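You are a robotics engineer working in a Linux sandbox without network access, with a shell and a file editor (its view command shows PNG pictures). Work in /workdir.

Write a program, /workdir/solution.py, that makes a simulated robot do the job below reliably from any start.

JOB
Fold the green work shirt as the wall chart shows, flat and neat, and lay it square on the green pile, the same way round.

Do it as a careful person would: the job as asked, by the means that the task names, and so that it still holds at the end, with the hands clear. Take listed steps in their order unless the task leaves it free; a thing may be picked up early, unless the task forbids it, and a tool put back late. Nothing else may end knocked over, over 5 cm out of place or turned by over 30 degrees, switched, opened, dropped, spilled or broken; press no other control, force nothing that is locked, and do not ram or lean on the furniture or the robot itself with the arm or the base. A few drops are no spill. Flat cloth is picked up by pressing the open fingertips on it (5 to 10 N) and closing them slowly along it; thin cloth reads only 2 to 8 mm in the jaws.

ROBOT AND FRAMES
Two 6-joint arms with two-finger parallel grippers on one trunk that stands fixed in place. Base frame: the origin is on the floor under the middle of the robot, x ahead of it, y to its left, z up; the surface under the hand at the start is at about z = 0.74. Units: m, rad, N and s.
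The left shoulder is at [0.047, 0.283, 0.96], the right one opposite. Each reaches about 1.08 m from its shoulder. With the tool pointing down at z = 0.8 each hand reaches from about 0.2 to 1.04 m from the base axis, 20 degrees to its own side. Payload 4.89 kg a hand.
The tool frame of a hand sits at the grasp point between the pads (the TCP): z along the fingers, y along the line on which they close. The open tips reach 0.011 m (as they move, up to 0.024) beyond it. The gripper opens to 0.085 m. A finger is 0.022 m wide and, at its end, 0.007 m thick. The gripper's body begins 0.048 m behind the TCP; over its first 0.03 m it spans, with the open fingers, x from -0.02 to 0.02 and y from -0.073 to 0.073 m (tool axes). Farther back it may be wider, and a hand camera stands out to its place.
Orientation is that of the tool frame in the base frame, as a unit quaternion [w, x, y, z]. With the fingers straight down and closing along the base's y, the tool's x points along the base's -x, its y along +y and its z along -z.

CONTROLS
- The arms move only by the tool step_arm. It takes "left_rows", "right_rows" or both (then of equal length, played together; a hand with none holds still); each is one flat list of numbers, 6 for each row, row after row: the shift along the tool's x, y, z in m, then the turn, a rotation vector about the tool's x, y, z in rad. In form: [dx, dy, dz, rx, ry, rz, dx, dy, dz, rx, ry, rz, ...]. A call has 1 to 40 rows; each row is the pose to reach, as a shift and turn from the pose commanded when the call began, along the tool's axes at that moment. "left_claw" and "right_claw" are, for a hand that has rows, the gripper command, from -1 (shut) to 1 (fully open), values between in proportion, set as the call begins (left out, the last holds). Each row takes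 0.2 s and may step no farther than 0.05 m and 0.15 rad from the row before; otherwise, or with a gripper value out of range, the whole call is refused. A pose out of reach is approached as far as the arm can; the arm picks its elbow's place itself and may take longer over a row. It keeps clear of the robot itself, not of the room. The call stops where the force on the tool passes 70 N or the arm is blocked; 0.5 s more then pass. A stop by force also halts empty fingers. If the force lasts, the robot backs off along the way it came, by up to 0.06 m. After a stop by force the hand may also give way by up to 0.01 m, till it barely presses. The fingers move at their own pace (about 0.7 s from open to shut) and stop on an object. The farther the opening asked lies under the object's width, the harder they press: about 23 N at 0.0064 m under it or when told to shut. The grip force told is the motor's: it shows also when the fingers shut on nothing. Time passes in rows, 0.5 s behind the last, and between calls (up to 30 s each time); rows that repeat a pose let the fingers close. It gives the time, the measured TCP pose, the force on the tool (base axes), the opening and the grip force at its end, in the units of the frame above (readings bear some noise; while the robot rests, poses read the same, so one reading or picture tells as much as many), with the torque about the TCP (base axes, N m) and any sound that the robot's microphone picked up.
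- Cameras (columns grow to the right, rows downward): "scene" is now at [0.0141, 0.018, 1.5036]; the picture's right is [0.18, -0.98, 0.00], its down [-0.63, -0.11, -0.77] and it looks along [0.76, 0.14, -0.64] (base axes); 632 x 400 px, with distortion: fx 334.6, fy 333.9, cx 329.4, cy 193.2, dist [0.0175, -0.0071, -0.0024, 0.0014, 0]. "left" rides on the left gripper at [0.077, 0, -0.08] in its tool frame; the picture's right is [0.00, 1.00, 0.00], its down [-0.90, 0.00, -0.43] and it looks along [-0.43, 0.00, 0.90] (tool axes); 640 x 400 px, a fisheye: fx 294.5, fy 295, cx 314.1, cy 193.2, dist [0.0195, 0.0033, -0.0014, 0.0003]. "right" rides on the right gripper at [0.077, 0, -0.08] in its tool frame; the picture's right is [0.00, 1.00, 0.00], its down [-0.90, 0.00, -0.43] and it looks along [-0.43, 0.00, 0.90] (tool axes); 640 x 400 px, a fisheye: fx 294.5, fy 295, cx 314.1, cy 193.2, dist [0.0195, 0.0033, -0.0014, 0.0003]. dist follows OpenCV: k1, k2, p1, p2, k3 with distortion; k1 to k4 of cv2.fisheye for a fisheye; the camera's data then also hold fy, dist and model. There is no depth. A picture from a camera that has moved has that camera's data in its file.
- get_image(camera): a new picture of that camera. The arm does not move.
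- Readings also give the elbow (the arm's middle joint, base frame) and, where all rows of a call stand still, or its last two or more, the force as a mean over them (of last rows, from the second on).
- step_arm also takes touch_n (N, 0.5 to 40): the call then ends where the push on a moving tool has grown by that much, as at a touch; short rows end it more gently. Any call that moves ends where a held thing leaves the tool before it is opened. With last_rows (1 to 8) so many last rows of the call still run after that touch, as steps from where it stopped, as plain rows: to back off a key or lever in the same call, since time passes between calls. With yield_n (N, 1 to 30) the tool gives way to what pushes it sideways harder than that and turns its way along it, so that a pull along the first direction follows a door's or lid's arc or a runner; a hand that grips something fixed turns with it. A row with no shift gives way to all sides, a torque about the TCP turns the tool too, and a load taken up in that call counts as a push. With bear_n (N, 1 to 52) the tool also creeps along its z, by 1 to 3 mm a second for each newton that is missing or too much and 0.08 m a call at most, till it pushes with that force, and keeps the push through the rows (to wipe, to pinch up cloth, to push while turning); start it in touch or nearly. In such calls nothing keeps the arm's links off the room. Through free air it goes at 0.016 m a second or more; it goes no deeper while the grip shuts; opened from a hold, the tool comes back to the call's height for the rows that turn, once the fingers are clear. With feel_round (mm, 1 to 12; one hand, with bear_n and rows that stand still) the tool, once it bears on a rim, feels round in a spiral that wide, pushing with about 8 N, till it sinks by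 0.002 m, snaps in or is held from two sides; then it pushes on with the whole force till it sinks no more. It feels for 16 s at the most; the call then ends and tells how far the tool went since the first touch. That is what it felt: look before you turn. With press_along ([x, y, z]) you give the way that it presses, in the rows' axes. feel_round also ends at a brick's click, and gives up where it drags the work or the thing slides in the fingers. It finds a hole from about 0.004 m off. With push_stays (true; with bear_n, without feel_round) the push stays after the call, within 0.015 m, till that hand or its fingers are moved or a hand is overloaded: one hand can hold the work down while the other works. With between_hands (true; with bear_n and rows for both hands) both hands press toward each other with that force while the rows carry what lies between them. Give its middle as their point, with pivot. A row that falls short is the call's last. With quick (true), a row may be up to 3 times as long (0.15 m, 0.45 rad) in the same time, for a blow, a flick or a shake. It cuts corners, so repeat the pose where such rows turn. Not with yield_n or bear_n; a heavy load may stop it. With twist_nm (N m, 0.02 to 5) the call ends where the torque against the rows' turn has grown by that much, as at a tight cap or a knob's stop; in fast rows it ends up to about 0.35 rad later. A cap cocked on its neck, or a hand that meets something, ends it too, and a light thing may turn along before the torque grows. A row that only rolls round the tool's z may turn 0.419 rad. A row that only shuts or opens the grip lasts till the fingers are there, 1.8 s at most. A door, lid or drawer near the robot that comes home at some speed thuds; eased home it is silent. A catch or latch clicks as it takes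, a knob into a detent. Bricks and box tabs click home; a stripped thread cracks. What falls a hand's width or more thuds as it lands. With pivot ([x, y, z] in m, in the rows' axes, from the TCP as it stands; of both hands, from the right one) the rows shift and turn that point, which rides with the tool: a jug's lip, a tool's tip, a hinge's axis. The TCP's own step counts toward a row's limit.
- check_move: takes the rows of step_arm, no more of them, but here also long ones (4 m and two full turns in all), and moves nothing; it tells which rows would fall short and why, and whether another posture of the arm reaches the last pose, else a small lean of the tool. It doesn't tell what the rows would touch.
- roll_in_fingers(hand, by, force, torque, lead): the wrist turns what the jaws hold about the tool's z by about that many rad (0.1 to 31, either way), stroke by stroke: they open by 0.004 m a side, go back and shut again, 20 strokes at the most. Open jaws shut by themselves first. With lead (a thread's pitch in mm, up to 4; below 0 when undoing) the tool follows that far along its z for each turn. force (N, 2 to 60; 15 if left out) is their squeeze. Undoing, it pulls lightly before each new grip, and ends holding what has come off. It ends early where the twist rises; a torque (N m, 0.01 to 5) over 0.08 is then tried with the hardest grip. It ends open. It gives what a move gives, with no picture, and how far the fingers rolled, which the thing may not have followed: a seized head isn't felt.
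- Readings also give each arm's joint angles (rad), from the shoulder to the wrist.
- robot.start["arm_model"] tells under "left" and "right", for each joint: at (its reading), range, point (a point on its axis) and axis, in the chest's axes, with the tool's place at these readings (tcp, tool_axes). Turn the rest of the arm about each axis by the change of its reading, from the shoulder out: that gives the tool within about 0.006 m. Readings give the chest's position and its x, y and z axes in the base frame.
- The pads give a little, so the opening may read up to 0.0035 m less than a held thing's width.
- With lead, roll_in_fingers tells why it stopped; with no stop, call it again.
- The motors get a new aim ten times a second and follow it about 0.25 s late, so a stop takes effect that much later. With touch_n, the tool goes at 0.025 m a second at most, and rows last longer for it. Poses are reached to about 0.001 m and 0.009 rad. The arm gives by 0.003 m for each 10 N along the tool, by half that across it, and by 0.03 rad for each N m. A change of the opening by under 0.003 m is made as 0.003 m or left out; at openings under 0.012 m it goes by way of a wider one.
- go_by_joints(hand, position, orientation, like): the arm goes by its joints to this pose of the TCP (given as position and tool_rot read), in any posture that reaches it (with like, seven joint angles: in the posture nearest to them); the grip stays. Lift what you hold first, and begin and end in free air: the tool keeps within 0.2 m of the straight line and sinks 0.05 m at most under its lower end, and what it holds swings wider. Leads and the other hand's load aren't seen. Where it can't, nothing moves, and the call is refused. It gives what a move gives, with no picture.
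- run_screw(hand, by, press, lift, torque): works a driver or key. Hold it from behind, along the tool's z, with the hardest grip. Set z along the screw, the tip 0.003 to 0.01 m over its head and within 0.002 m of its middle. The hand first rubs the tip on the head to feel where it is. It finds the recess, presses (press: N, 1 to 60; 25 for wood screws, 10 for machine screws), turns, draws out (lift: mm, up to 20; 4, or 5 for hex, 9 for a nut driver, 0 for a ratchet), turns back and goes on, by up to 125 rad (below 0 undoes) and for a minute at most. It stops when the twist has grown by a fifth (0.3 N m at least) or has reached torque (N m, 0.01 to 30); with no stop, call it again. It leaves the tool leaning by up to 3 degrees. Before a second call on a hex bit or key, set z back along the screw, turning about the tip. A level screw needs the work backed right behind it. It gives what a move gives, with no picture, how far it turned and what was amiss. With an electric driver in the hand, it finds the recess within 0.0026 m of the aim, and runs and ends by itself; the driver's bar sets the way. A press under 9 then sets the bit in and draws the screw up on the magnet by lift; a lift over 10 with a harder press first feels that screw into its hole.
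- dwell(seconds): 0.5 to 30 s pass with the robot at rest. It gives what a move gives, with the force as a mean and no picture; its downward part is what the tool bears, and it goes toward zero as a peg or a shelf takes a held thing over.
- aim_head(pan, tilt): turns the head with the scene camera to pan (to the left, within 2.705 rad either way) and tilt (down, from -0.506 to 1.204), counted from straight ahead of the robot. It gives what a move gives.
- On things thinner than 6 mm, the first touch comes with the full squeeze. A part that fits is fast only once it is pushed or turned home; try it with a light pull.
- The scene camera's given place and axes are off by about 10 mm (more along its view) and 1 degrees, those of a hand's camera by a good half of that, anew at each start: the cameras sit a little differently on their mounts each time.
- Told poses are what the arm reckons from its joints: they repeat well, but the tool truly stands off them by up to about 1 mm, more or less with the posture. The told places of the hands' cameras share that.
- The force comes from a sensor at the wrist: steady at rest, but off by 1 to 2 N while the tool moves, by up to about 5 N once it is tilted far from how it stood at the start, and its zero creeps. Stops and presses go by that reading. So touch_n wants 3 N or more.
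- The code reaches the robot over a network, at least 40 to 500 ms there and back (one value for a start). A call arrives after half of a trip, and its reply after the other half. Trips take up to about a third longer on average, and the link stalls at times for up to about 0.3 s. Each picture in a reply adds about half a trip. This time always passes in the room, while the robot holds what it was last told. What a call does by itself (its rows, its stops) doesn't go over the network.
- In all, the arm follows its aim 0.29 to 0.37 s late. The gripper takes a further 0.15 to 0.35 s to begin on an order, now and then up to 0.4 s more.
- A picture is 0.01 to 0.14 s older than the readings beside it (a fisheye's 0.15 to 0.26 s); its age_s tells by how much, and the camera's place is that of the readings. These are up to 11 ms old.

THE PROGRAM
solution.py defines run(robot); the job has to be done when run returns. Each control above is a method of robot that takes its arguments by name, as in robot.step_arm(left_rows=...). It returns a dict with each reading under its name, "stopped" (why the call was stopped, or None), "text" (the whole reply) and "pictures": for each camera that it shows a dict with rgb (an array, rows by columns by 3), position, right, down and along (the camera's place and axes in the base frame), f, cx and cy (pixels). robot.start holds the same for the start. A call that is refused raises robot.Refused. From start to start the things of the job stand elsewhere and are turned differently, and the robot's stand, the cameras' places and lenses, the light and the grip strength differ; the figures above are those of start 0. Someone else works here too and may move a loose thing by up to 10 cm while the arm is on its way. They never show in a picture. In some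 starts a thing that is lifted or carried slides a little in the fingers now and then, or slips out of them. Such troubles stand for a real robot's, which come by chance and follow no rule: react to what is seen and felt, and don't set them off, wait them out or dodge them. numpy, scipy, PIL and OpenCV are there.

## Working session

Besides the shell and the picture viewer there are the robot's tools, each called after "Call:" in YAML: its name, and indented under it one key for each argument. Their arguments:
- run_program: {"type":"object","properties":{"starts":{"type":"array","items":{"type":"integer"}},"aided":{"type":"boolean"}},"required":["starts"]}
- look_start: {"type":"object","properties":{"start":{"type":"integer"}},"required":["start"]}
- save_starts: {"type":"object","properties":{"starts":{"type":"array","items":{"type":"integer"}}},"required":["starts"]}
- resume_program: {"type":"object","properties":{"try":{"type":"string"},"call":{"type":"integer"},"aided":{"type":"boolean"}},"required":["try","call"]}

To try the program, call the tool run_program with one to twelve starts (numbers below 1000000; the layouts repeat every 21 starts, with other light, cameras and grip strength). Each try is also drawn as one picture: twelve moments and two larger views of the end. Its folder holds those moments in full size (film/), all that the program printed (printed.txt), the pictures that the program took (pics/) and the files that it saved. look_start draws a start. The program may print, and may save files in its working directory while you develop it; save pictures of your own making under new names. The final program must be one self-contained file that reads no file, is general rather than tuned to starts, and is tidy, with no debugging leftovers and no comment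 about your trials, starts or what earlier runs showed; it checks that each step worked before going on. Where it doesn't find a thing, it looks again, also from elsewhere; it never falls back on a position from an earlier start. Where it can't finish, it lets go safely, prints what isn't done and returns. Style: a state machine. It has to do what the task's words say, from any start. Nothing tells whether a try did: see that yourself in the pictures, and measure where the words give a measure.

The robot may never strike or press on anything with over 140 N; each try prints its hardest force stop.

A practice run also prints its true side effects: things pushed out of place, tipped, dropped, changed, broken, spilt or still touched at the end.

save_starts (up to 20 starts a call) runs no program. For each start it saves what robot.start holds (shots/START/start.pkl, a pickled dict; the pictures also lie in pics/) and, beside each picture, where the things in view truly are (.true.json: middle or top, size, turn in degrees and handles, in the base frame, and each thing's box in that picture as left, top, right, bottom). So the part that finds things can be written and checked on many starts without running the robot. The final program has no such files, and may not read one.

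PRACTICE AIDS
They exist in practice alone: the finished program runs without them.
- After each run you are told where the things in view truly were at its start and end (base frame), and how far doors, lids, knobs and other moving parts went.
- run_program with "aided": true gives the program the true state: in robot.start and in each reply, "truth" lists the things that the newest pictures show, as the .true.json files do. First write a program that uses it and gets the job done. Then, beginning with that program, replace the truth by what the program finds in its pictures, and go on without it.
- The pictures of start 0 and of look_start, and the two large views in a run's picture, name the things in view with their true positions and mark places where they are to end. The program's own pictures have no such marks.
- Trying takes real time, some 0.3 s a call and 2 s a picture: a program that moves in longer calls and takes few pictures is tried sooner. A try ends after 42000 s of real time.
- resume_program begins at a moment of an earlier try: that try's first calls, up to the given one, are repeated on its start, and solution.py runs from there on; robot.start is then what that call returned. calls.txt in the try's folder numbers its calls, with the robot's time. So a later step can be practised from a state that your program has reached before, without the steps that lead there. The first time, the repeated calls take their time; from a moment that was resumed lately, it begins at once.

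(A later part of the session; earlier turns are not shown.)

```bash
cd /workdir && ls && wc -l src/*.py && cat src/s1_geom.py src/s2_vision.py
```

```text
build.sh
built.py
dev
pics
runs
shots
sim
solution.py
src
start0
  165 src/s1_geom.py
  368 src/s2_vision.py
  228 src/s3_motion.py
  593 src/s4_states.py
  155 src/s9_debug.py
    5 src/variants.py
 1514 total
"""Fold the green work shirt as the wall chart shows and lay it square on the green pile."""
import itertools

import cv2
import numpy as np
from scipy.optimize import least_squares
from scipy.spatial.transform import Rotation

LEFT, RIGHT = 'left', 'right'
HANDS = (LEFT, RIGHT)
SIDE = {LEFT: 1.0, RIGHT: -1.0}
OTHER = {LEFT: RIGHT, RIGHT: LEFT}
TABLE = 0.74

# The shirt, measured from its hem and its middle line, and its folded size.
PRINT_AT, COLLAR_AT = 0.479, 0.665
FOLDED_WIDTH, FOLDED_LENGTH, COLLAR_TO_FOLD = 0.286, 0.36, 0.08


class Trouble(Exception):
    """A move or a grip did not come out as it should."""


class Missed(Trouble):
    """A pinch caught too little of the cloth."""


class Unlike(Exception):
    """The shirt does not lie as the next step needs it."""


def expect(condition, otherwise):
    if not condition:
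        raise Unlike(otherwise)


# ---------------------------------------------------------------- geometry

def vec(*values):
    return np.array(values, float)


def norm(v):
    return float(np.linalg.norm(v))


def unit(v):
    return np.asarray(v, float) / (norm(v) + 1e-12)


def heading(angle):
    return vec(np.cos(angle), np.sin(angle))


def angle_of(v):
    return float(np.arctan2(v[1], v[0]))


def left_of(v):
    return vec(-v[1], v[0])


def wrap(angle, period=2 * np.pi):
    return (angle + period / 2) % period - period / 2


def above(xy, height):
    """The point that lies a given height over a place on the table."""
    return vec(xy[0], xy[1], TABLE + height)


def turn(rotation_vector):
    return Rotation.from_rotvec(rotation_vector).as_matrix()


def turn_between(a, b):
    return Rotation.from_matrix(a.T @ b).as_rotvec()


def tool_frame(yaw, lean=(0.0, 0.0)):
    """Fingers down, turned by yaw, then leant so that they point along the level vector lean (rad)."""
    lean = np.asarray(lean, float)
    axis = np.stack([lean[..., 1], -lean[..., 0], 0 * lean[..., 0]], -1)
    c, s = np.cos(yaw), np.sin(yaw)
    return turn(axis) @ np.array([[-c, -s, 0], [-s, c, 0], [0, 0, -1]])


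# ---------------------------------------------------------------- the arms

UPPER_ARM, FOREARM, WRIST, TOOL, WRIST_OFFSET = 0.425, 0.392, 0.100, 0.242, 0.134
FINGERTIP = 0.023
STRETCH = 0.806
BALL_RADII = vec(0.075, 0.075, 0.06, 0.06, 0.065, 0.065, 0.05, 0.045, 0.045, 0.05, 0.05, 0.05, 0.05,
                 0.05, 0.045, 0.042, 0.04, 0.024, 0.024, 0.027, 0.012)


def arm_base(hand):
    return vec(0.06, 0.42 * SIDE[hand], 0.96)


def span(hand, point):
    """Level distance of a point from the arm's base."""
    return norm(np.asarray(point)[:2] - arm_base(hand)[:2])


def farthest_x(hand, y, radius):
    """The largest x at this y that lies within a radius of the arm's base."""
    base = arm_base(hand)
    return base[0] + np.sqrt(max(radius ** 2 - (y - base[1]) ** 2, 0.0))


def arm_shape(hand, tip, frames):
    """For several tool frames at one fingertip place: balls that cover the arm, its stretch and two wrist angles."""
    s, base, up = SIDE[hand], arm_base(hand), vec(0, 0, 1)
    x, y, z = frames[:, :, 0], frames[:, :, 1], frames[:, :, 2]
    position = tip - FINGERTIP * z
    hub = position - TOOL * z
    w = hub - base
    r = np.sqrt(np.maximum(w[:, 0] ** 2 + w[:, 1] ** 2 - WRIST_OFFSET ** 2, 1e-6))
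    azimuth = np.arctan2(w[:, 1], w[:, 0]) + s * np.arctan2(WRIST_OFFSET, r)
    out = np.stack([np.cos(azimuth), np.sin(azimuth), 0 * r], 1)
    inner = s * np.stack([out[:, 1], -out[:, 0], 0 * r], 1)
    pitch = np.arctan2((z * out).sum(1), -z[:, 2])
    link = out * np.cos(pitch)[:, None] + up * np.sin(pitch)[:, None]
    a, b = r - WRIST * np.cos(pitch), w[:, 2] - WRIST * np.sin(pitch)
    stretch = np.hypot(a, b)
    bend = np.arccos(np.clip((stretch ** 2 - UPPER_ARM ** 2 - FOREARM ** 2) / (2 * UPPER_ARM * FOREARM), -1, 1))
    lift = np.arctan2(a, b) - np.arctan2(FOREARM * np.sin(bend), UPPER_ARM + FOREARM * np.cos(bend))
    elbow = base + UPPER_ARM * (out * np.sin(lift)[:, None] + up * np.cos(lift)[:, None])
    knuckle = hub - WRIST * link
    wrist = knuckle - WRIST_OFFSET * inner
    sideways = (z * inner).sum(1)
    roll = np.arctan2(-(x * np.cross(z, link)).sum(1), -(x * link).sum(1))
    balls = [base + 0 * inner] + [base + 0.137 * inner + t * (elbow - base) for t in (0, 0.3, 0.65, 1)]
    balls += [elbow + t * (wrist - elbow) for t in (0, 0.25, 0.5, 0.75, 1)]
    balls += [(wrist + knuckle) / 2, knuckle, hub - 0.02 * z, hub + 0.04 * z]
    balls += [position - d * z for d in (0.15, 0.11, 0.075)]
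    balls += [position - 0.055 * z + d * y for d in (-0.04, 0.04)]
    balls += [position + 0.085 * x - 0.09 * z, position - 0.01 * z]
    return np.stack(balls, 1), stretch, sideways, roll


class Room:
    """The table's edges, the walls and the strip that is free to work on."""

    def __init__(self):
        self.front, self.back, self.wall = 0.0, 2.0, -2.0
        self.left, self.right, self.tall = 2.0, -2.0, 2.0
        self.pile = None

    def ground(self, point, margin=0.035):
        """Height over the table of what lies at or close to a place."""
        return self.pile.gear.height if self.pile.covers(point[:2], margin) else 0.0

    def clearance(self, points):
        """Distance of points from the table, what stands on it, the walls and the robot's own stand."""
        x, y, z = points[..., 0], points[..., 1], points[..., 2]
        floor = TABLE + 0.025 * (y > self.left - 0.02)
        if self.pile:
            floor = floor + self.pile.gear.height * self.pile.covers(points[..., :2], 0.02)
        sign = np.stack([self.tall - y, self.front + 0.4 - x, z - TABLE - 0.23])
        stand = np.stack([x - 0.17, z - 0.8])
        return np.min([z - floor, self.back - x, y - self.wall, np.hypot(x, y) - 0.1,
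                       np.linalg.norm(np.maximum(sign, 0), axis=0),
                       np.linalg.norm(np.maximum(stand, 0), axis=0)], axis=0)


# ---------------------------------------------------------------- seeing

CELL = 0.0025
UNSEEN, BARE, GREEN, PALE, THING = range(5)
CLOTH_HEIGHT = 0.005


def cells(low, high, cell=CELL):
    """A grid of places on the table; the first index runs along x."""
    ranges = (np.arange(a, b, cell, dtype='f4') for a, b in zip(low, high))
    return np.stack(np.meshgrid(*ranges, indexing='ij'), -1)


def disc(radius):
    return cv2.getStructuringElement(cv2.MORPH_ELLIPSE, (2 * radius + 1, 2 * radius + 1))


def opened(mask, radius):
    return cv2.morphologyEx(mask.astype('u1'), cv2.MORPH_OPEN, disc(radius)) > 0


def closed(mask, radius):
    return cv2.morphologyEx(mask.astype('u1'), cv2.MORPH_CLOSE, disc(radius)) > 0


def grown(mask, radius):
    return cv2.dilate(mask.astype('u1'), disc(radius)) > 0


def blobs(mask, least):
    """The connected parts of a mask that have at least so many cells, the largest first."""
    _, labels, stats, _ = cv2.connectedComponentsWithStats(mask.astype('u1'))
    sizes = stats[1:, cv2.CC_STAT_AREA]
    return [labels == 1 + i for i in np.argsort(-sizes) if sizes[i] >= least]


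def border(mask):
    """The cells along the outer border of a mask's largest part, in order."""
    contours, _ = cv2.findContours(mask.astype('u1'), cv2.RETR_EXTERNAL, cv2.CHAIN_APPROX_NONE)
    return max(contours, key=cv2.contourArea)[:, 0]


def filled(mask):
    return cv2.fillPoly(np.zeros(mask.shape, 'u1'), [border(mask)], 1) > 0


class Box:
    """A rectangle on the table: its middle, the way its length points, its size, and any print on it."""

    def __init__(self, middle, angle, length, width, gear=None):
        self.middle, self.angle, self.length, self.width = np.asarray(middle, float), angle, length, width
        self.gear = gear
        self.along = heading(angle)
        self.across = left_of(self.along)

    def at(self, along, across):
        return self.middle + along * self.along + across * self.across

    def local(self, points):
        return (points - self.middle) @ np.array([self.along, self.across]).T

    def covers(self, points, margin=0.0):
        local = abs(self.local(points))
        return (local[..., 0] < self.length / 2 + margin) & (local[..., 1] < self.width / 2 + margin)

    def corners(self):
        return np.array([self.at(a * self.length / 2, b * self.width / 2) for a in (-1, 1) for b in (-1, 1)])

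    def following(self, gear):
        """This box, moved as its print has moved."""
        angle = self.angle + gear.angle_near(self.gear.spin) - self.gear.spin
        middle = Box(gear.middle, angle, 0.0, 0.0).at(*-self.local(self.gear.middle))
        return Box(middle, angle, self.length, self.width, gear)


class View:
    """A picture whose pixels are sorted into bare wood, green cloth and pale print."""

    def __init__(self, camera, picture, mount, wood=None):
        self.camera, self.picture = camera, picture
        self.remount(mount)
        red, green, blue = cv2.split(np.log(cv2.GaussianBlur(picture['rgb'], (0, 0), 0.8).astype('f4') + 2))
        self.light, tint = green, np.dstack([red - green, green - blue, green])
        if wood is None:
            samples = self.sample(tint, cells((0.5, -0.4), (0.9, 0.2), 0.01), 0.0).reshape(-1, 3)
            wood = np.median(samples[(samples[:, 0] > 0) & (samples[:, 2] > 4)], axis=0)
        self.wood = wood
        redder, yellower, lighter = cv2.split(tint - wood.astype('f4'))
        by_fingers = np.arange(len(green))[:, None] > picture['cy'] + 20
        self.kinds = np.select([(redder < -0.26) & (yellower > -0.25) & (green > 2.5),
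                                (abs(redder - 0.035) < 0.105) & (abs(yellower - 0.03) < 0.25) & (lighter > -0.75),
                                (redder < -0.07) & (yellower > -0.42) & (lighter > -0.35),
                                by_fingers & (lighter < -0.5)],
                               [GREEN, BARE, PALE, UNSEEN], THING).astype('u1')
        self.kinds[(self.kinds == PALE) & grown(opened(self.kinds == BARE, 1), 2)] = THING

    def pose(self, mount):
        """The camera's place and axes, given by how much it is shifted and turned on its mount."""
        axes = np.array([self.picture[name] for name in ('right', 'down', 'along')])
        return self.picture['position'] + mount[:3] @ axes, turn(mount[3:]) @ axes

    def remount(self, mount):
        self.place, self.axes = self.pose(mount)

    def pixels(self, points):
        lens, k = self.picture, np.asarray(self.picture['dist'], 'f4')
        x, y, z = np.moveaxis((points - self.place.astype('f4')) @ self.axes.T.astype('f4'), -1, 0)
        if lens['model'] == 'fisheye':
            r = np.sqrt(x * x + y * y) + 1e-9
            angle = np.arctan2(r, z)
            t, seen = angle * angle, angle < 1.05
            scale = angle * (1 + t * (k[0] + t * (k[1] + t * (k[2] + t * k[3])))) / r
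            u, v = x * scale, y * scale
        else:
            x, y = x / np.maximum(z, 1e-3), y / np.maximum(z, 1e-3)
            t = x * x + y * y
            scale, seen = 1 + t * (k[0] + t * (k[1] + t * k[4])), (z > 0) & (t < 2.2)
            u = x * scale + 2 * k[2] * x * y + k[3] * (t + 2 * x * x)
            v = y * scale + 2 * k[3] * x * y + k[2] * (t + 2 * y * y)
        return (np.where(seen, u * lens['f'] + lens['cx'], -9).astype('f4'),
                np.where(seen, v * lens['fy'] + lens['cy'], -9).astype('f4'))

    def sample(self, image, grid, height):
        """What an image of this view shows at a grid's places, at a height over the table."""
        u, v = self.pixels(np.dstack([grid, np.full(grid.shape[:2], TABLE + height, 'f4')]))
        return cv2.remap(image, u, v, cv2.INTER_NEAREST if image.dtype == np.uint8 else cv2.INTER_LINEAR)

    def lifted(self, points, height, to):
        """Where the lines of sight to points at one height pass another height."""
        over = self.place[2] - TABLE
        return self.place[:2] + (points - self.place[:2]) * ((over - to) / (over - height))

    def plan(self, grid, height):
        return self.sample(self.kinds, grid, height)


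class Eyes:
    """Takes views, with what is known about each camera's mount and colour cast."""

    def __init__(self, robot):
        self.robot = robot
        self.mounts = {camera: np.zeros(6) for camera in robot.start['pictures']}
        self.first = {camera: View(camera, picture, self.mounts[camera])
                      for camera, picture in robot.start['pictures'].items()}

    def view(self, camera):
        picture = self.robot.get_image(camera=camera)['pictures'][camera]
        return View(camera, picture, self.mounts[camera], self.first[camera].wood)


def grain(view, grid):
    """The wood's grain as a view shows it, and where it shows any."""
    steep = np.linalg.norm(grid - view.place[:2], axis=2) < 1.25 * (view.place[2] - TABLE)
    valid = (~grown(~closed(view.plan(grid, 0.0) == BARE, 1), 4) & steep).astype('f4')
    light = view.sample(view.light, grid, 0.0) * valid

    def mean(sigma):
        return cv2.GaussianBlur(light, (0, 0), sigma) / (cv2.GaussianBlur(valid, (0, 0), sigma) + 1e-6)
    return np.clip(mean(1.0) - mean(5.0), -0.03, 0.03) * valid, valid


def grain_matches(first, second, reach, half=24):
    """Patches of grain that two views share: (cell, shift in cells, weight matrix) for each."""
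    (a, a_valid), (b, b_valid) = first, second
    shared = cv2.blur(a_valid * b_valid, (2 * half, 2 * half))
    rim = half + reach
    for i, j in itertools.product(range(rim, a.shape[0] - rim, 28), range(rim, a.shape[1] - rim, 28)):
        if shared[i, j] < 0.85:
            continue
        score = cv2.matchTemplate(b[i - rim:i + rim, j - rim:j + rim], a[i - half:i + half, j - half:j + half],
                                  cv2.TM_CCOEFF_NORMED)
        p, q = np.unravel_index(score.argmax(), score.shape)
        if score[p, q] < 0.45 or min(p, q) < 1 or max(p, q) > 2 * reach - 1:
            continue
        s = score[p - 1:p + 2, q - 1:q + 2].astype(float)
        mixed = (s[0, 2] + s[2, 0] - s[0, 0] - s[2, 2]) / 4
        bend = np.array([[2 * s[1, 1] - s[0, 1] - s[2, 1], mixed], [mixed, 2 * s[1, 1] - s[1, 0] - s[1, 2]]])
        if np.linalg.eigvalsh(bend)[0] > 0.003:
            offset = np.linalg.solve(bend, [(s[2, 1] - s[0, 1]) / 2, (s[1, 2] - s[1, 0]) / 2])
            yield (i, j), vec(p, q) - reach + offset, np.linalg.cholesky(bend / (1.1 - s[1, 1])).T


def calibrate(views, mounts):
    """Find how the hand cameras really sit, so that all views agree about the wood's grain."""
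    grid = cells((0.15, -0.9), (1.25, 0.65))
    spread = np.tile(np.repeat([0.004, 0.007], 3), 2)
    for reach in (9, 4):
        grains = [grain(view, grid) for view in views]
        matches = [(m, n, grid[cell], grid[cell] + shift * CELL, weight)
                   for m, n in itertools.combinations(range(len(views)), 2)
                   for cell, shift, weight in grain_matches(grains[m], grains[n], reach)]
        if len(matches) < 10:
            return False
        m, n, here, there, weights = (np.array(column) for column in zip(*matches))
        rays = [np.array([views[v].axes @ (above(p, 0.0) - views[v].place) for v, p in zip(which, points)])
                for which, points in ((m, here), (n, there))]

        def misfit(guess):
            trial = dict(zip(HANDS, (guess * spread).reshape(2, 6)))
            places, axes = (np.array(column) for column in zip(*(v.pose(trial[v.camera]) for v in views)))
            hits = []
            for which, ray in zip((m, n), rays):
                way = np.einsum('ni,nij->nj', ray, axes[which])
                hits.append(places[which, :2] + way[:, :2] * (TABLE - places[which, 2:]) / way[:, 2:])
            return np.r_[np.einsum('nij,nj->ni', weights, (hits[0] - hits[1]) / CELL).ravel() * 2, guess * 0.5]
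        guess = np.concatenate([mounts[hand] for hand in HANDS]) / spread
        for loss in ('soft_l1', 'cauchy'):
            guess = least_squares(misfit, guess, loss=loss, max_nfev=25).x
        mounts.update(zip(HANDS, (guess * spread).reshape(2, 6)))
        for view in views:
            view.remount(mounts[view.camera])
    return True


def find_room(views, room):
    """Fill in the table's edges from where bare wood is seen."""
    grid = cells((0.05, -1.3), (1.45, 0.9), 0.005)
    bare = blobs(opened(np.any([view.plan(grid, 0.0) == BARE for view in views], axis=0), 1), 4000)
    if not bare:
        return False
    x, y = grid[:, 0, 0], grid[0, :, 1]
    rows, columns = x[bare[0].sum(1) > 50], y[bare[0].sum(0) > 12]
    room.front, room.back, room.wall = float(rows[0]), float(rows[-1]) - 0.01, float(columns[0]) + 0.02
    return True


def find_clutter(views, room):
    """Fill in where the other things on the table begin, left of the pile."""
    grid = cells((room.front + 0.025, room.right + 0.3), (room.front + 0.66, room.right + 1.1), 0.005)
    plans = np.array([view.plan(grid, 0.003) for view in views])
    bare = opened((plans == BARE).any(0), 1)
    cloth = grown(opened((plans == GREEN).any(0) & ~bare, 2), 6)
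    things = blobs(opened(((plans >= PALE).sum(0) >= 2) & ~bare & ~cloth, 1), 10)
    points = np.vstack([grid[thing] for thing in things] + [grid[-1, -1]])
    room.left = float(points[:, 1].min())
    room.tall = max(float(points[points[:, 0] > room.front + 0.42, 1].min()) - 0.02, room.left)


class Print:
    """The gear on a shirt's chest: its middle, its height, and its turn (to within a tooth) if it lies whole."""

    TEETH, FIRST_TOOTH, AREA = 12, -0.166, 0.0085

    def __init__(self, middle, height, spin):
        self.middle, self.height, self.spin = middle, height, spin

    def angle_near(self, angle):
        return angle + wrap(self.spin - angle, 2 * np.pi / self.TEETH)


def prints_in(view, grid, height, allowed):
    """Pale patches amid green in one view: (merit, middle, gear phase or None) for each."""
    plan = view.plan(grid, height)
    found = []
    for patch in blobs(closed(opened(plan == PALE, 1), 3), 40)[:8]:
        shape = filled(patch)
        middle, area = grid[shape].mean(0), shape.sum() * CELL ** 2
        amid = (plan[grown(shape, 5) & ~grown(shape, 2)] == GREEN).mean()
        if area < 1.6 * Print.AREA and amid > 0.3 and allowed(middle):
            spokes = grid[grown(shape, 2) & (plan == PALE)] - middle
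            phase = np.exp(1j * Print.TEETH * np.arctan2(spokes[:, 1], spokes[:, 0])).mean()
            whole = amid > 0.9 and area > 0.65 * Print.AREA and abs(phase) > 0.03
            found.append((area * amid ** 2 * (1 + 3 * whole), middle, phase if whole else None))
    return found


def find_print(views, grid, height, allowed=lambda middle: True):
    """The best print on a grid, located by all the views that show it; None if there is none."""
    seen = [(max(found, key=lambda f: f[0]), view) for view in views
            for found in [prints_in(view, grid, height, allowed)] if found]
    if not seen:
        return None
    (top, anchor, phase), _ = max(seen, key=lambda s: s[0][0])
    seen = [(f, view) for f, view in seen if f[0] > 0.3 * top and norm(f[1] - anchor) < 0.1]
    weights = np.array([f[0] / top for f, _ in seen])[:, None]

    def sightings(at):
        return np.array([view.lifted(f[1], height, at) for f, view in seen])

    def middle(at):
        return (weights * sightings(at)).sum(0) / weights.sum()
    doubt = 0.012 if phase is None else 0.002
    at = min(np.arange(0.004, 0.15, 0.002),
             key=lambda h: (weights * (sightings(h) - middle(h)) ** 2).sum() / doubt ** 2 + ((h - height) / 0.02) ** 2)
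    phases = [f[2] for f, _ in seen if f[2] is not None]
    spin = None if phase is None else np.angle(sum(phases)) / Print.TEETH - Print.FIRST_TOOTH
    return Print(middle(at), float(at), spin)


def footprint(views, grid, height):
    """Where a flat green thing of this height stands: no view sees wood at its foot or at its top."""
    plans = np.array([view.plan(grid, at) for view in views for at in (0.004, height - 0.004)])
    return opened((plans == GREEN).any(0) & ~(plans == BARE).any(0), 2)


def find_pile(views, grid):
    """The pile's top shirt as a box whose length points to the collar, with its print; None if unseen."""
    gear = find_print(views, grid, 0.04)
    if gear is None or gear.spin is None:
        return None
    grid = cells(gear.middle - 0.3, gear.middle + 0.3)
    stands = footprint(views, grid, gear.height) | (np.linalg.norm(grid - gear.middle, axis=2) < 0.09)

    def fit(box):
        return stands[box.covers(grid, -0.015)].mean() - stands[box.covers(grid, 0.05) & ~box.covers(grid, 0.02)].mean()
    pile = max((Box(gear.middle + 0.027 * heading(angle), angle, FOLDED_LENGTH, FOLDED_WIDTH, gear)
                for angle in map(gear.angle_near, (-0.52, 0.0, 0.52))), key=fit)
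    return pile if fit(pile) > 0.6 else None


class Shape:
    """The shirt's outline on the table, merged from several views, without what the pile covers or hides."""

    def __init__(self, views, room):
        pile, grid = room.pile, cells((room.front - 0.02, room.wall), (room.back, room.left + 0.25))
        plans = np.array([view.plan(grid, CLOTH_HEIGHT) for view in views])
        bare, on_pile = (plans == BARE).any(0), pile.covers(grid, 0.025)
        for plan, view in zip(plans, views):
            plan[on_pile | pile.covers(view.lifted(grid, CLOTH_HEIGHT, pile.gear.height), 0.015)] = UNSEEN
        green = opened((plans == GREEN).any(0) & ~bare, 1)
        pale = (plans == PALE).any(0) & ~bare & grown(green, 12) & (grid[..., 1] < room.left - 0.01)
        parts = blobs(opened(closed(green | pale, 2) & ~bare, 1), 1500)
        if not parts:
            raise Unlike('the shirt is not in sight')
        mask = filled(max(parts, key=lambda part: (part & green).sum()))
        columns, rows = border(mask).T
        self.views, self.grid, self.mask, self.points = views, grid, mask, grid[mask].astype(float)
        self.outline, self.free = grid[rows, columns].astype(float), grown(bare, 4)[rows, columns]
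        self.middle, self.area = self.points.mean(0), len(self.points) * CELL ** 2

    def covers(self, point):
        i, j = np.round((point - self.grid[0, 0]) / CELL).astype(int)
        return 0 <= i < self.mask.shape[0] and 0 <= j < self.mask.shape[1] and bool(self.mask[i, j])

    def find_print(self, height):
        grid = cells(self.points.min(0) - 0.08, self.points.max(0) + 0.08)
        return find_print(self.views, grid, height,
                          lambda middle: np.linalg.norm(self.points - middle, axis=1).min() < 0.02)

    def tip(self, score, reach=0.05):
        """The free outline point where a score is highest, and the way into the cloth from there."""
        values = np.where(self.free, score(self.outline), -np.inf)
        if not np.isfinite(values.max()):
            raise Unlike('no free edge of the shirt is in sight')
        best = self.outline[values.argmax()]
        point = self.outline[(values > values.max() - 0.003) & (np.linalg.norm(self.outline - best, axis=1) < 0.03)].mean(0)
        return point, unit(self.points[np.linalg.norm(self.points - point, axis=1) < reach].mean(0) - point)

    def profile(self, origin, along, outward, low, high):
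        """How far the cloth reaches outward from a line, centimetre by centimetre along it."""
        t, r = (self.outline - origin) @ along, (self.outline - origin) @ outward
        rows = []
        for at in np.arange(low, high, 0.01):
            near = np.flatnonzero(abs(t - at) < 0.005)
            if len(near) and self.free[near[r[near].argmax()]]:
                rows.append((at, r[near].max() + CELL / 2))
        return np.array(rows).reshape(-1, 2)

    def edge(self, origin, along, outward, low, high):
        """The straight line that fits such a profile: (its point abreast of the origin, its direction)."""
        t, r = self.profile(origin, along, outward, low, high).T
        if len(t) < 6:
            raise Unlike('an edge of the shirt is not in sight')
        i, j = np.triu_indices(len(t), len(t) // 3)
        slope = np.median((r[j] - r[i]) / (t[j] - t[i]))
        return origin + outward * np.median(r - slope * t), unit(along + slope * outward)
```

```bash
cd /workdir && cat src/s3_motion.py
```

```text
# ---------------------------------------------------------------- motion

PINCH_OPENING, FULL_OPENING = 0.045, 0.085
CLOTH_STIFFNESS = 150.0
LEANS = np.array([(0.0, 0.0)] + [size * heading(a) for size in np.arange(0.12, 1.5, 0.12)
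                                 for a in np.linspace(0, 2 * np.pi, 8 + 2 * int(size * 14), endpoint=False)])


class Aim:
    """Where the fingertips go, the hand's yaw, the lean wished for, and whether the tips must be level."""

    def __init__(self, position, yaw, lean=(0.0, 0.0), level=False):
        self.position, self.yaw, self.lean, self.level = np.asarray(position, float), yaw, vec(*lean), level

    def turned(self, angle):
        return Aim(self.position, self.yaw + angle, self.lean, self.level)

    def shifted(self, x, y, z):
        return Aim(self.position + [x, y, z], self.yaw, self.lean, self.level)


class Arms:
    """Plans and plays the moves of both arms, clear of the room and of each other.

    A stop is a dict with an Aim for each hand that moves. While a hand holds cloth, the half turns
    chosen at its pinch are added to the yaw of its aims.
    """

    def __init__(self, robot, room):
        self.robot, self.room, self.state = robot, room, dict(robot.start)
        self.position, self.lean = {}, {}
        self.yaw, self.half_turns = dict.fromkeys(HANDS, 0.0), dict.fromkeys(HANDS, 0.0)
        self.shut, self.strokes, self.misses = set(), {}, 0
        for hand in HANDS:
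            self.read_pose(hand, with_turn=True)

    def measured(self, hand):
        w, x, y, z = self.state[hand + '_tool_rot']
        frame = Rotation.from_quat([x, y, z, w]).as_matrix()
        return self.state[hand + '_position'] + FINGERTIP * frame[:, 2], frame

    def read_pose(self, hand, with_turn=False):
        self.position[hand], frame = self.measured(hand)
        if with_turn:
            lean = self.lean[hand] = unit(frame[:2, 2]) * np.arccos(np.clip(-frame[2, 2], -1, 1))
            self.yaw[hand] += wrap(angle_of(-(turn([-lean[1], lean[0], 0]) @ frame)[:, 0]) - self.yaw[hand])

    def frame(self, hand):
        return tool_frame(self.yaw[hand], self.lean[hand])

    def place(self, hand):
        return self.position[hand][:2]

    def height(self, hand):
        return self.position[hand][2] - TABLE

    def here(self, hand):
        return Aim(self.position[hand], self.yaw[hand] - self.half_turns[hand], self.lean[hand])

    def holds(self, hand):
        return hand in self.shut and 0.0006 < self.state[hand + '_gripper_width'] < 0.03

    def balls(self, hand):
        return arm_shape(hand, self.position[hand], self.frame(hand)[None])[0][0]

    def best_lean(self, hand, aim, others=None, previous=None):
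        """The lean that suits an aim best: (lean, the arm's balls, shortfall in m, cost)."""
        if aim.level:
            leans = np.arange(-1.0, 1.01, 0.05)[:, None] * heading(aim.yaw)
        else:
            leans = np.vstack([LEANS, aim.lean])
        balls, stretch, sideways, roll = arm_shape(hand, aim.position, tool_frame(aim.yaw, leans))
        gap = (self.room.clearance(balls[:, 2:-1]) - BALL_RADII[2:-1]).min(1)
        roll += 2 * np.pi * np.round((angle_of(aim.position - arm_base(hand)) - aim.yaw - roll) / (2 * np.pi))
        short = np.maximum(stretch - STRETCH, 0) * 3 + np.maximum(0.19 - stretch, 0) + np.maximum(-gap, 0)
        short += 0.2 * np.maximum(abs(sideways) - 0.88, 0) + 0.1 * np.maximum(abs(roll) - 2.98, 0)
        crowding = np.maximum(0.015 - gap, 0)
        if others is not None:
            squares = (balls ** 2).sum(2)[:, :, None] + (others ** 2).sum(1) - 2 * balls @ others.T
            apart = (np.sqrt(np.maximum(squares, 0)) - BALL_RADII[:, None] - BALL_RADII).min((1, 2))
            short += np.maximum(0.015 - apart, 0)
            crowding += 0.5 * np.maximum(0.05 - apart, 0)
        cost = 200 * short + 12 * crowding + 8 * np.maximum(stretch - 0.78, 0) + ((leans - aim.lean) ** 2).sum(1)
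        if previous is not None:
            cost += 0.3 * ((leans - previous) ** 2).sum(1)
        best = np.argmin(cost)
        return leans[best], balls[best], short[best], cost[best]

    def settle(self, stop, previous=None):
        """Leans for the hands at one stop: (leans, shortfall, cost)."""
        balls = {hand: None if hand in stop else self.balls(hand) for hand in HANDS}
        found = {}
        for hand in (list(stop) * 2)[:2 * len(stop) - 1]:
            found[hand] = self.best_lean(hand, stop[hand], balls[OTHER[hand]], previous and previous[hand])
            balls[hand] = found[hand][1]
        return ({hand: f[0] for hand, f in found.items()},
                sum(f[2] for f in found.values()), sum(f[3] for f in found.values()))

    def choose_half_turns(self, stops):
        """Half a turn makes no difference to a pinch: (cost, shortfall at the pinch, half turns that suit best)."""
        choices, weights = [], vec(4.0, *[1.0] * (len(stops) - 1))
        for hand, first in stops[0].items():
            scored = []
            for extra in np.pi * np.arange(-3, 4):
                if abs(first.yaw + extra - angle_of(first.position - arm_base(hand))) < 3.3:
                    cost = weights @ [self.best_lean(hand, stop[hand].turned(extra))[3] for stop in stops]
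                    scored.append((cost + 0.04 * abs(first.yaw + extra - self.yaw[hand]), extra))
            choices.append(sorted(scored)[:2])
        results = []
        for choice in itertools.product(*choices):
            extras = {**self.half_turns, **{hand: extra for hand, (_, extra) in zip(stops[0], choice)}}
            settled = [self.settle({hand: aim.turned(extras[hand]) for hand, aim in stop.items()}) for stop in stops]
            turning = sum(abs(aim.yaw + extras[hand] - self.yaw[hand]) for hand, aim in stops[0].items())
            results.append((weights @ [s[2] for s in settled] + 0.04 * turning, settled[0][1], extras))
        return min(results, key=lambda result: result[0])

    def move(self, stops, speed=0.5, wait=0, rest=0, opening=None):
        """Take the hands through the stops together, with still rows before (wait) and after (rest)."""
        hands = list(stops[0])
        track = {hand: [(self.position[hand], self.yaw[hand], self.lean[hand])] * (1 + wait) for hand in hands}
        for stop in stops:
            stop = {hand: stop[hand].turned(self.half_turns[hand]) for hand in hands}
            begin = {hand: track[hand][-1] for hand in hands}
            legs = int(np.ceil(max(max(norm(stop[hand].position - begin[hand][0]) / 0.2,
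                                       abs(stop[hand].yaw - begin[hand][1]), 0.01) for hand in hands)))
            for leg in range(1, legs + 1):
                t = leg / legs
                now = {hand: Aim(begin[hand][0] * (1 - t) + aim.position * t, begin[hand][1] * (1 - t) + aim.yaw * t,
                                 aim.lean * t, aim.level and leg == legs) for hand, aim in stop.items()}
                last = {hand: track[hand][-1] for hand in hands}
                leans = self.settle(now, {hand: last[hand][2] for hand in hands})[0]
                ends = {hand: (now[hand].position, now[hand].yaw, leans[hand]) for hand in hands}
                rows = max(max(norm(ends[hand][0] - last[hand][0]) / (0.2 * speed),
                               np.hypot(ends[hand][1] - last[hand][1], norm(ends[hand][2] - last[hand][2])) / 0.33)
                           for hand in hands)
                rows = max(1, int(np.ceil(rows - 0.03)))
                for hand in hands:
                    track[hand] += [tuple(a + (b - a) * row / rows for a, b in zip(last[hand], ends[hand]))
                                    for row in range(1, rows + 1)]
        track = {hand: track[hand][1:] + track[hand][-1:] * rest for hand in hands}
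        for first in range(0, len(track[hands[0]]), 40):
            self.play({hand: poses[first:first + 40] for hand, poses in track.items()}, opening)
        if rest:
            for hand in hands:
                self.read_pose(hand)

    def play(self, track, opening=None, **feel):
        """One call: rows for a track of poses. With a stop by feel, the hands must not turn in it."""
        call = dict(feel)
        for hand, poses in track.items():
            start = self.frame(hand)
            origin = self.position[hand] - FINGERTIP * start[:, 2]
            frames = [tool_frame(yaw, lean) for _, yaw, lean in poses]
            rows = np.array([np.r_[start.T @ (pose[0] - FINGERTIP * frame[:, 2] - origin), turn_between(start, frame)]
                             for pose, frame in zip(poses, frames)])
            steps = np.diff(np.vstack([np.zeros(6), rows]), axis=0).reshape(-1, 2, 3)
            if (np.linalg.norm(steps, axis=2) > [0.049, 0.148]).any():
                call['quick'] = True
            call[hand + '_rows'] = rows.ravel().tolist()
            if hand in self.shut:
                call[hand + '_claw'] = -1.0
            elif opening:
                call[hand + '_claw'] = float(np.clip(opening / 0.0425 - 1, -1, 1))
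        self.state.update(self.robot.step_arm(**call))
        trouble = None if feel else self.state['stopped']
        for hand, poses in track.items():
            self.position[hand], self.yaw[hand], self.lean[hand] = poses[-1]
            if not feel and not trouble and norm(self.measured(hand)[0] - self.position[hand]) > 0.025:
                trouble = f'the {hand} hand fell short of its aim'
        for hand in track:
            if feel or trouble:
                self.read_pose(hand, with_turn=bool(trouble))
        empty = [hand for hand in self.shut if not self.holds(hand) and not ('bear_n' in feel and hand in track)]
        if empty or trouble:
            raise Trouble(f'the {empty[0]} hand is empty' if empty else trouble)

    def pinch(self, spots, later=(), opening=PINCH_OPENING):
        """Press the open fingertips on the cloth at these aims and shut them; later are the stops to come."""
        _, short, half_turns = self.choose_half_turns([spots, *later])
        if short > 0.02:
            raise Unlike('the cloth is out of reach')
        self.half_turns = half_turns
        self.move([{hand: aim.shifted(0, 0, rise) for hand, aim in spots.items()} for rise in (0.11, 0.03, 0.006, -0.002)],
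                  speed=0.55, opening=opening)
        if min(self.state[hand + '_wrist_force'][2] for hand in spots) < 3.0:
            self.press(spots)
        self.shut.update(spots)
        self.press(spots)
        for hand in spots:
            if not 0.0018 < self.state[hand + '_gripper_width'] < 0.03:
                self.misses += 1
                raise Missed(f'the {hand} hand did not catch the cloth')
        self.misses = 0

    def press(self, hands):
        self.play({hand: [(self.position[hand], self.yaw[hand], self.lean[hand])] for hand in hands}, bear_n=6.5)

    def let_go(self, hands, then=()):
        """Open these hands, make the stroke that smooths what they held, lift them and go on to further stops."""
        self.shut.difference_update(hands)
        self.half_turns.update(dict.fromkeys(hands, 0.0))
        strokes = {hand: self.strokes.pop(hand, -0.03 * self.frame(hand)[:, 2]) for hand in hands}
        clear = {hand: self.here(hand).shifted(*stroke) for hand, stroke in strokes.items()}
        line = self.place(LEFT) - self.place(RIGHT)
        apart = unit(line) * np.clip(0.16 - norm(line) / 2, 0.0, 0.08)
        self.move([clear, {hand: aim.shifted(*(SIDE[hand] * apart), 0.09) for hand, aim in clear.items()}, *then],
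                  wait=3, rest=2 * bool(then), opening=PINCH_OPENING)

    def tension(self):
        """The pull between the hands (N) and their distance."""
        line = self.position[LEFT] - self.position[RIGHT]
        forces = vec(*self.state['right_wrist_force']) - self.state['left_wrist_force']
        return float(forces @ unit(line)) / 2, norm(line)

    def stretch(self, most):
        """Part the hands till the cloth between them is taut; gives the distance at which it barely is."""
        for _ in range(3):
            pull, distance = self.tension()
            if pull > 2.0 or distance > most - 0.004:
                break
            way = unit(self.position[LEFT] - self.position[RIGHT])
            steps = np.linspace(0, (most - distance) / 2, 6)[1:]
            self.play({hand: [(self.position[hand] + SIDE[hand] * step * way, self.yaw[hand], self.lean[hand])
                              for step in steps] for hand in HANDS}, touch_n=3.0)
        pull, distance = self.tension()
        return distance - max(pull - 1.2, 0.0) / CLOTH_STIFFNESS
```

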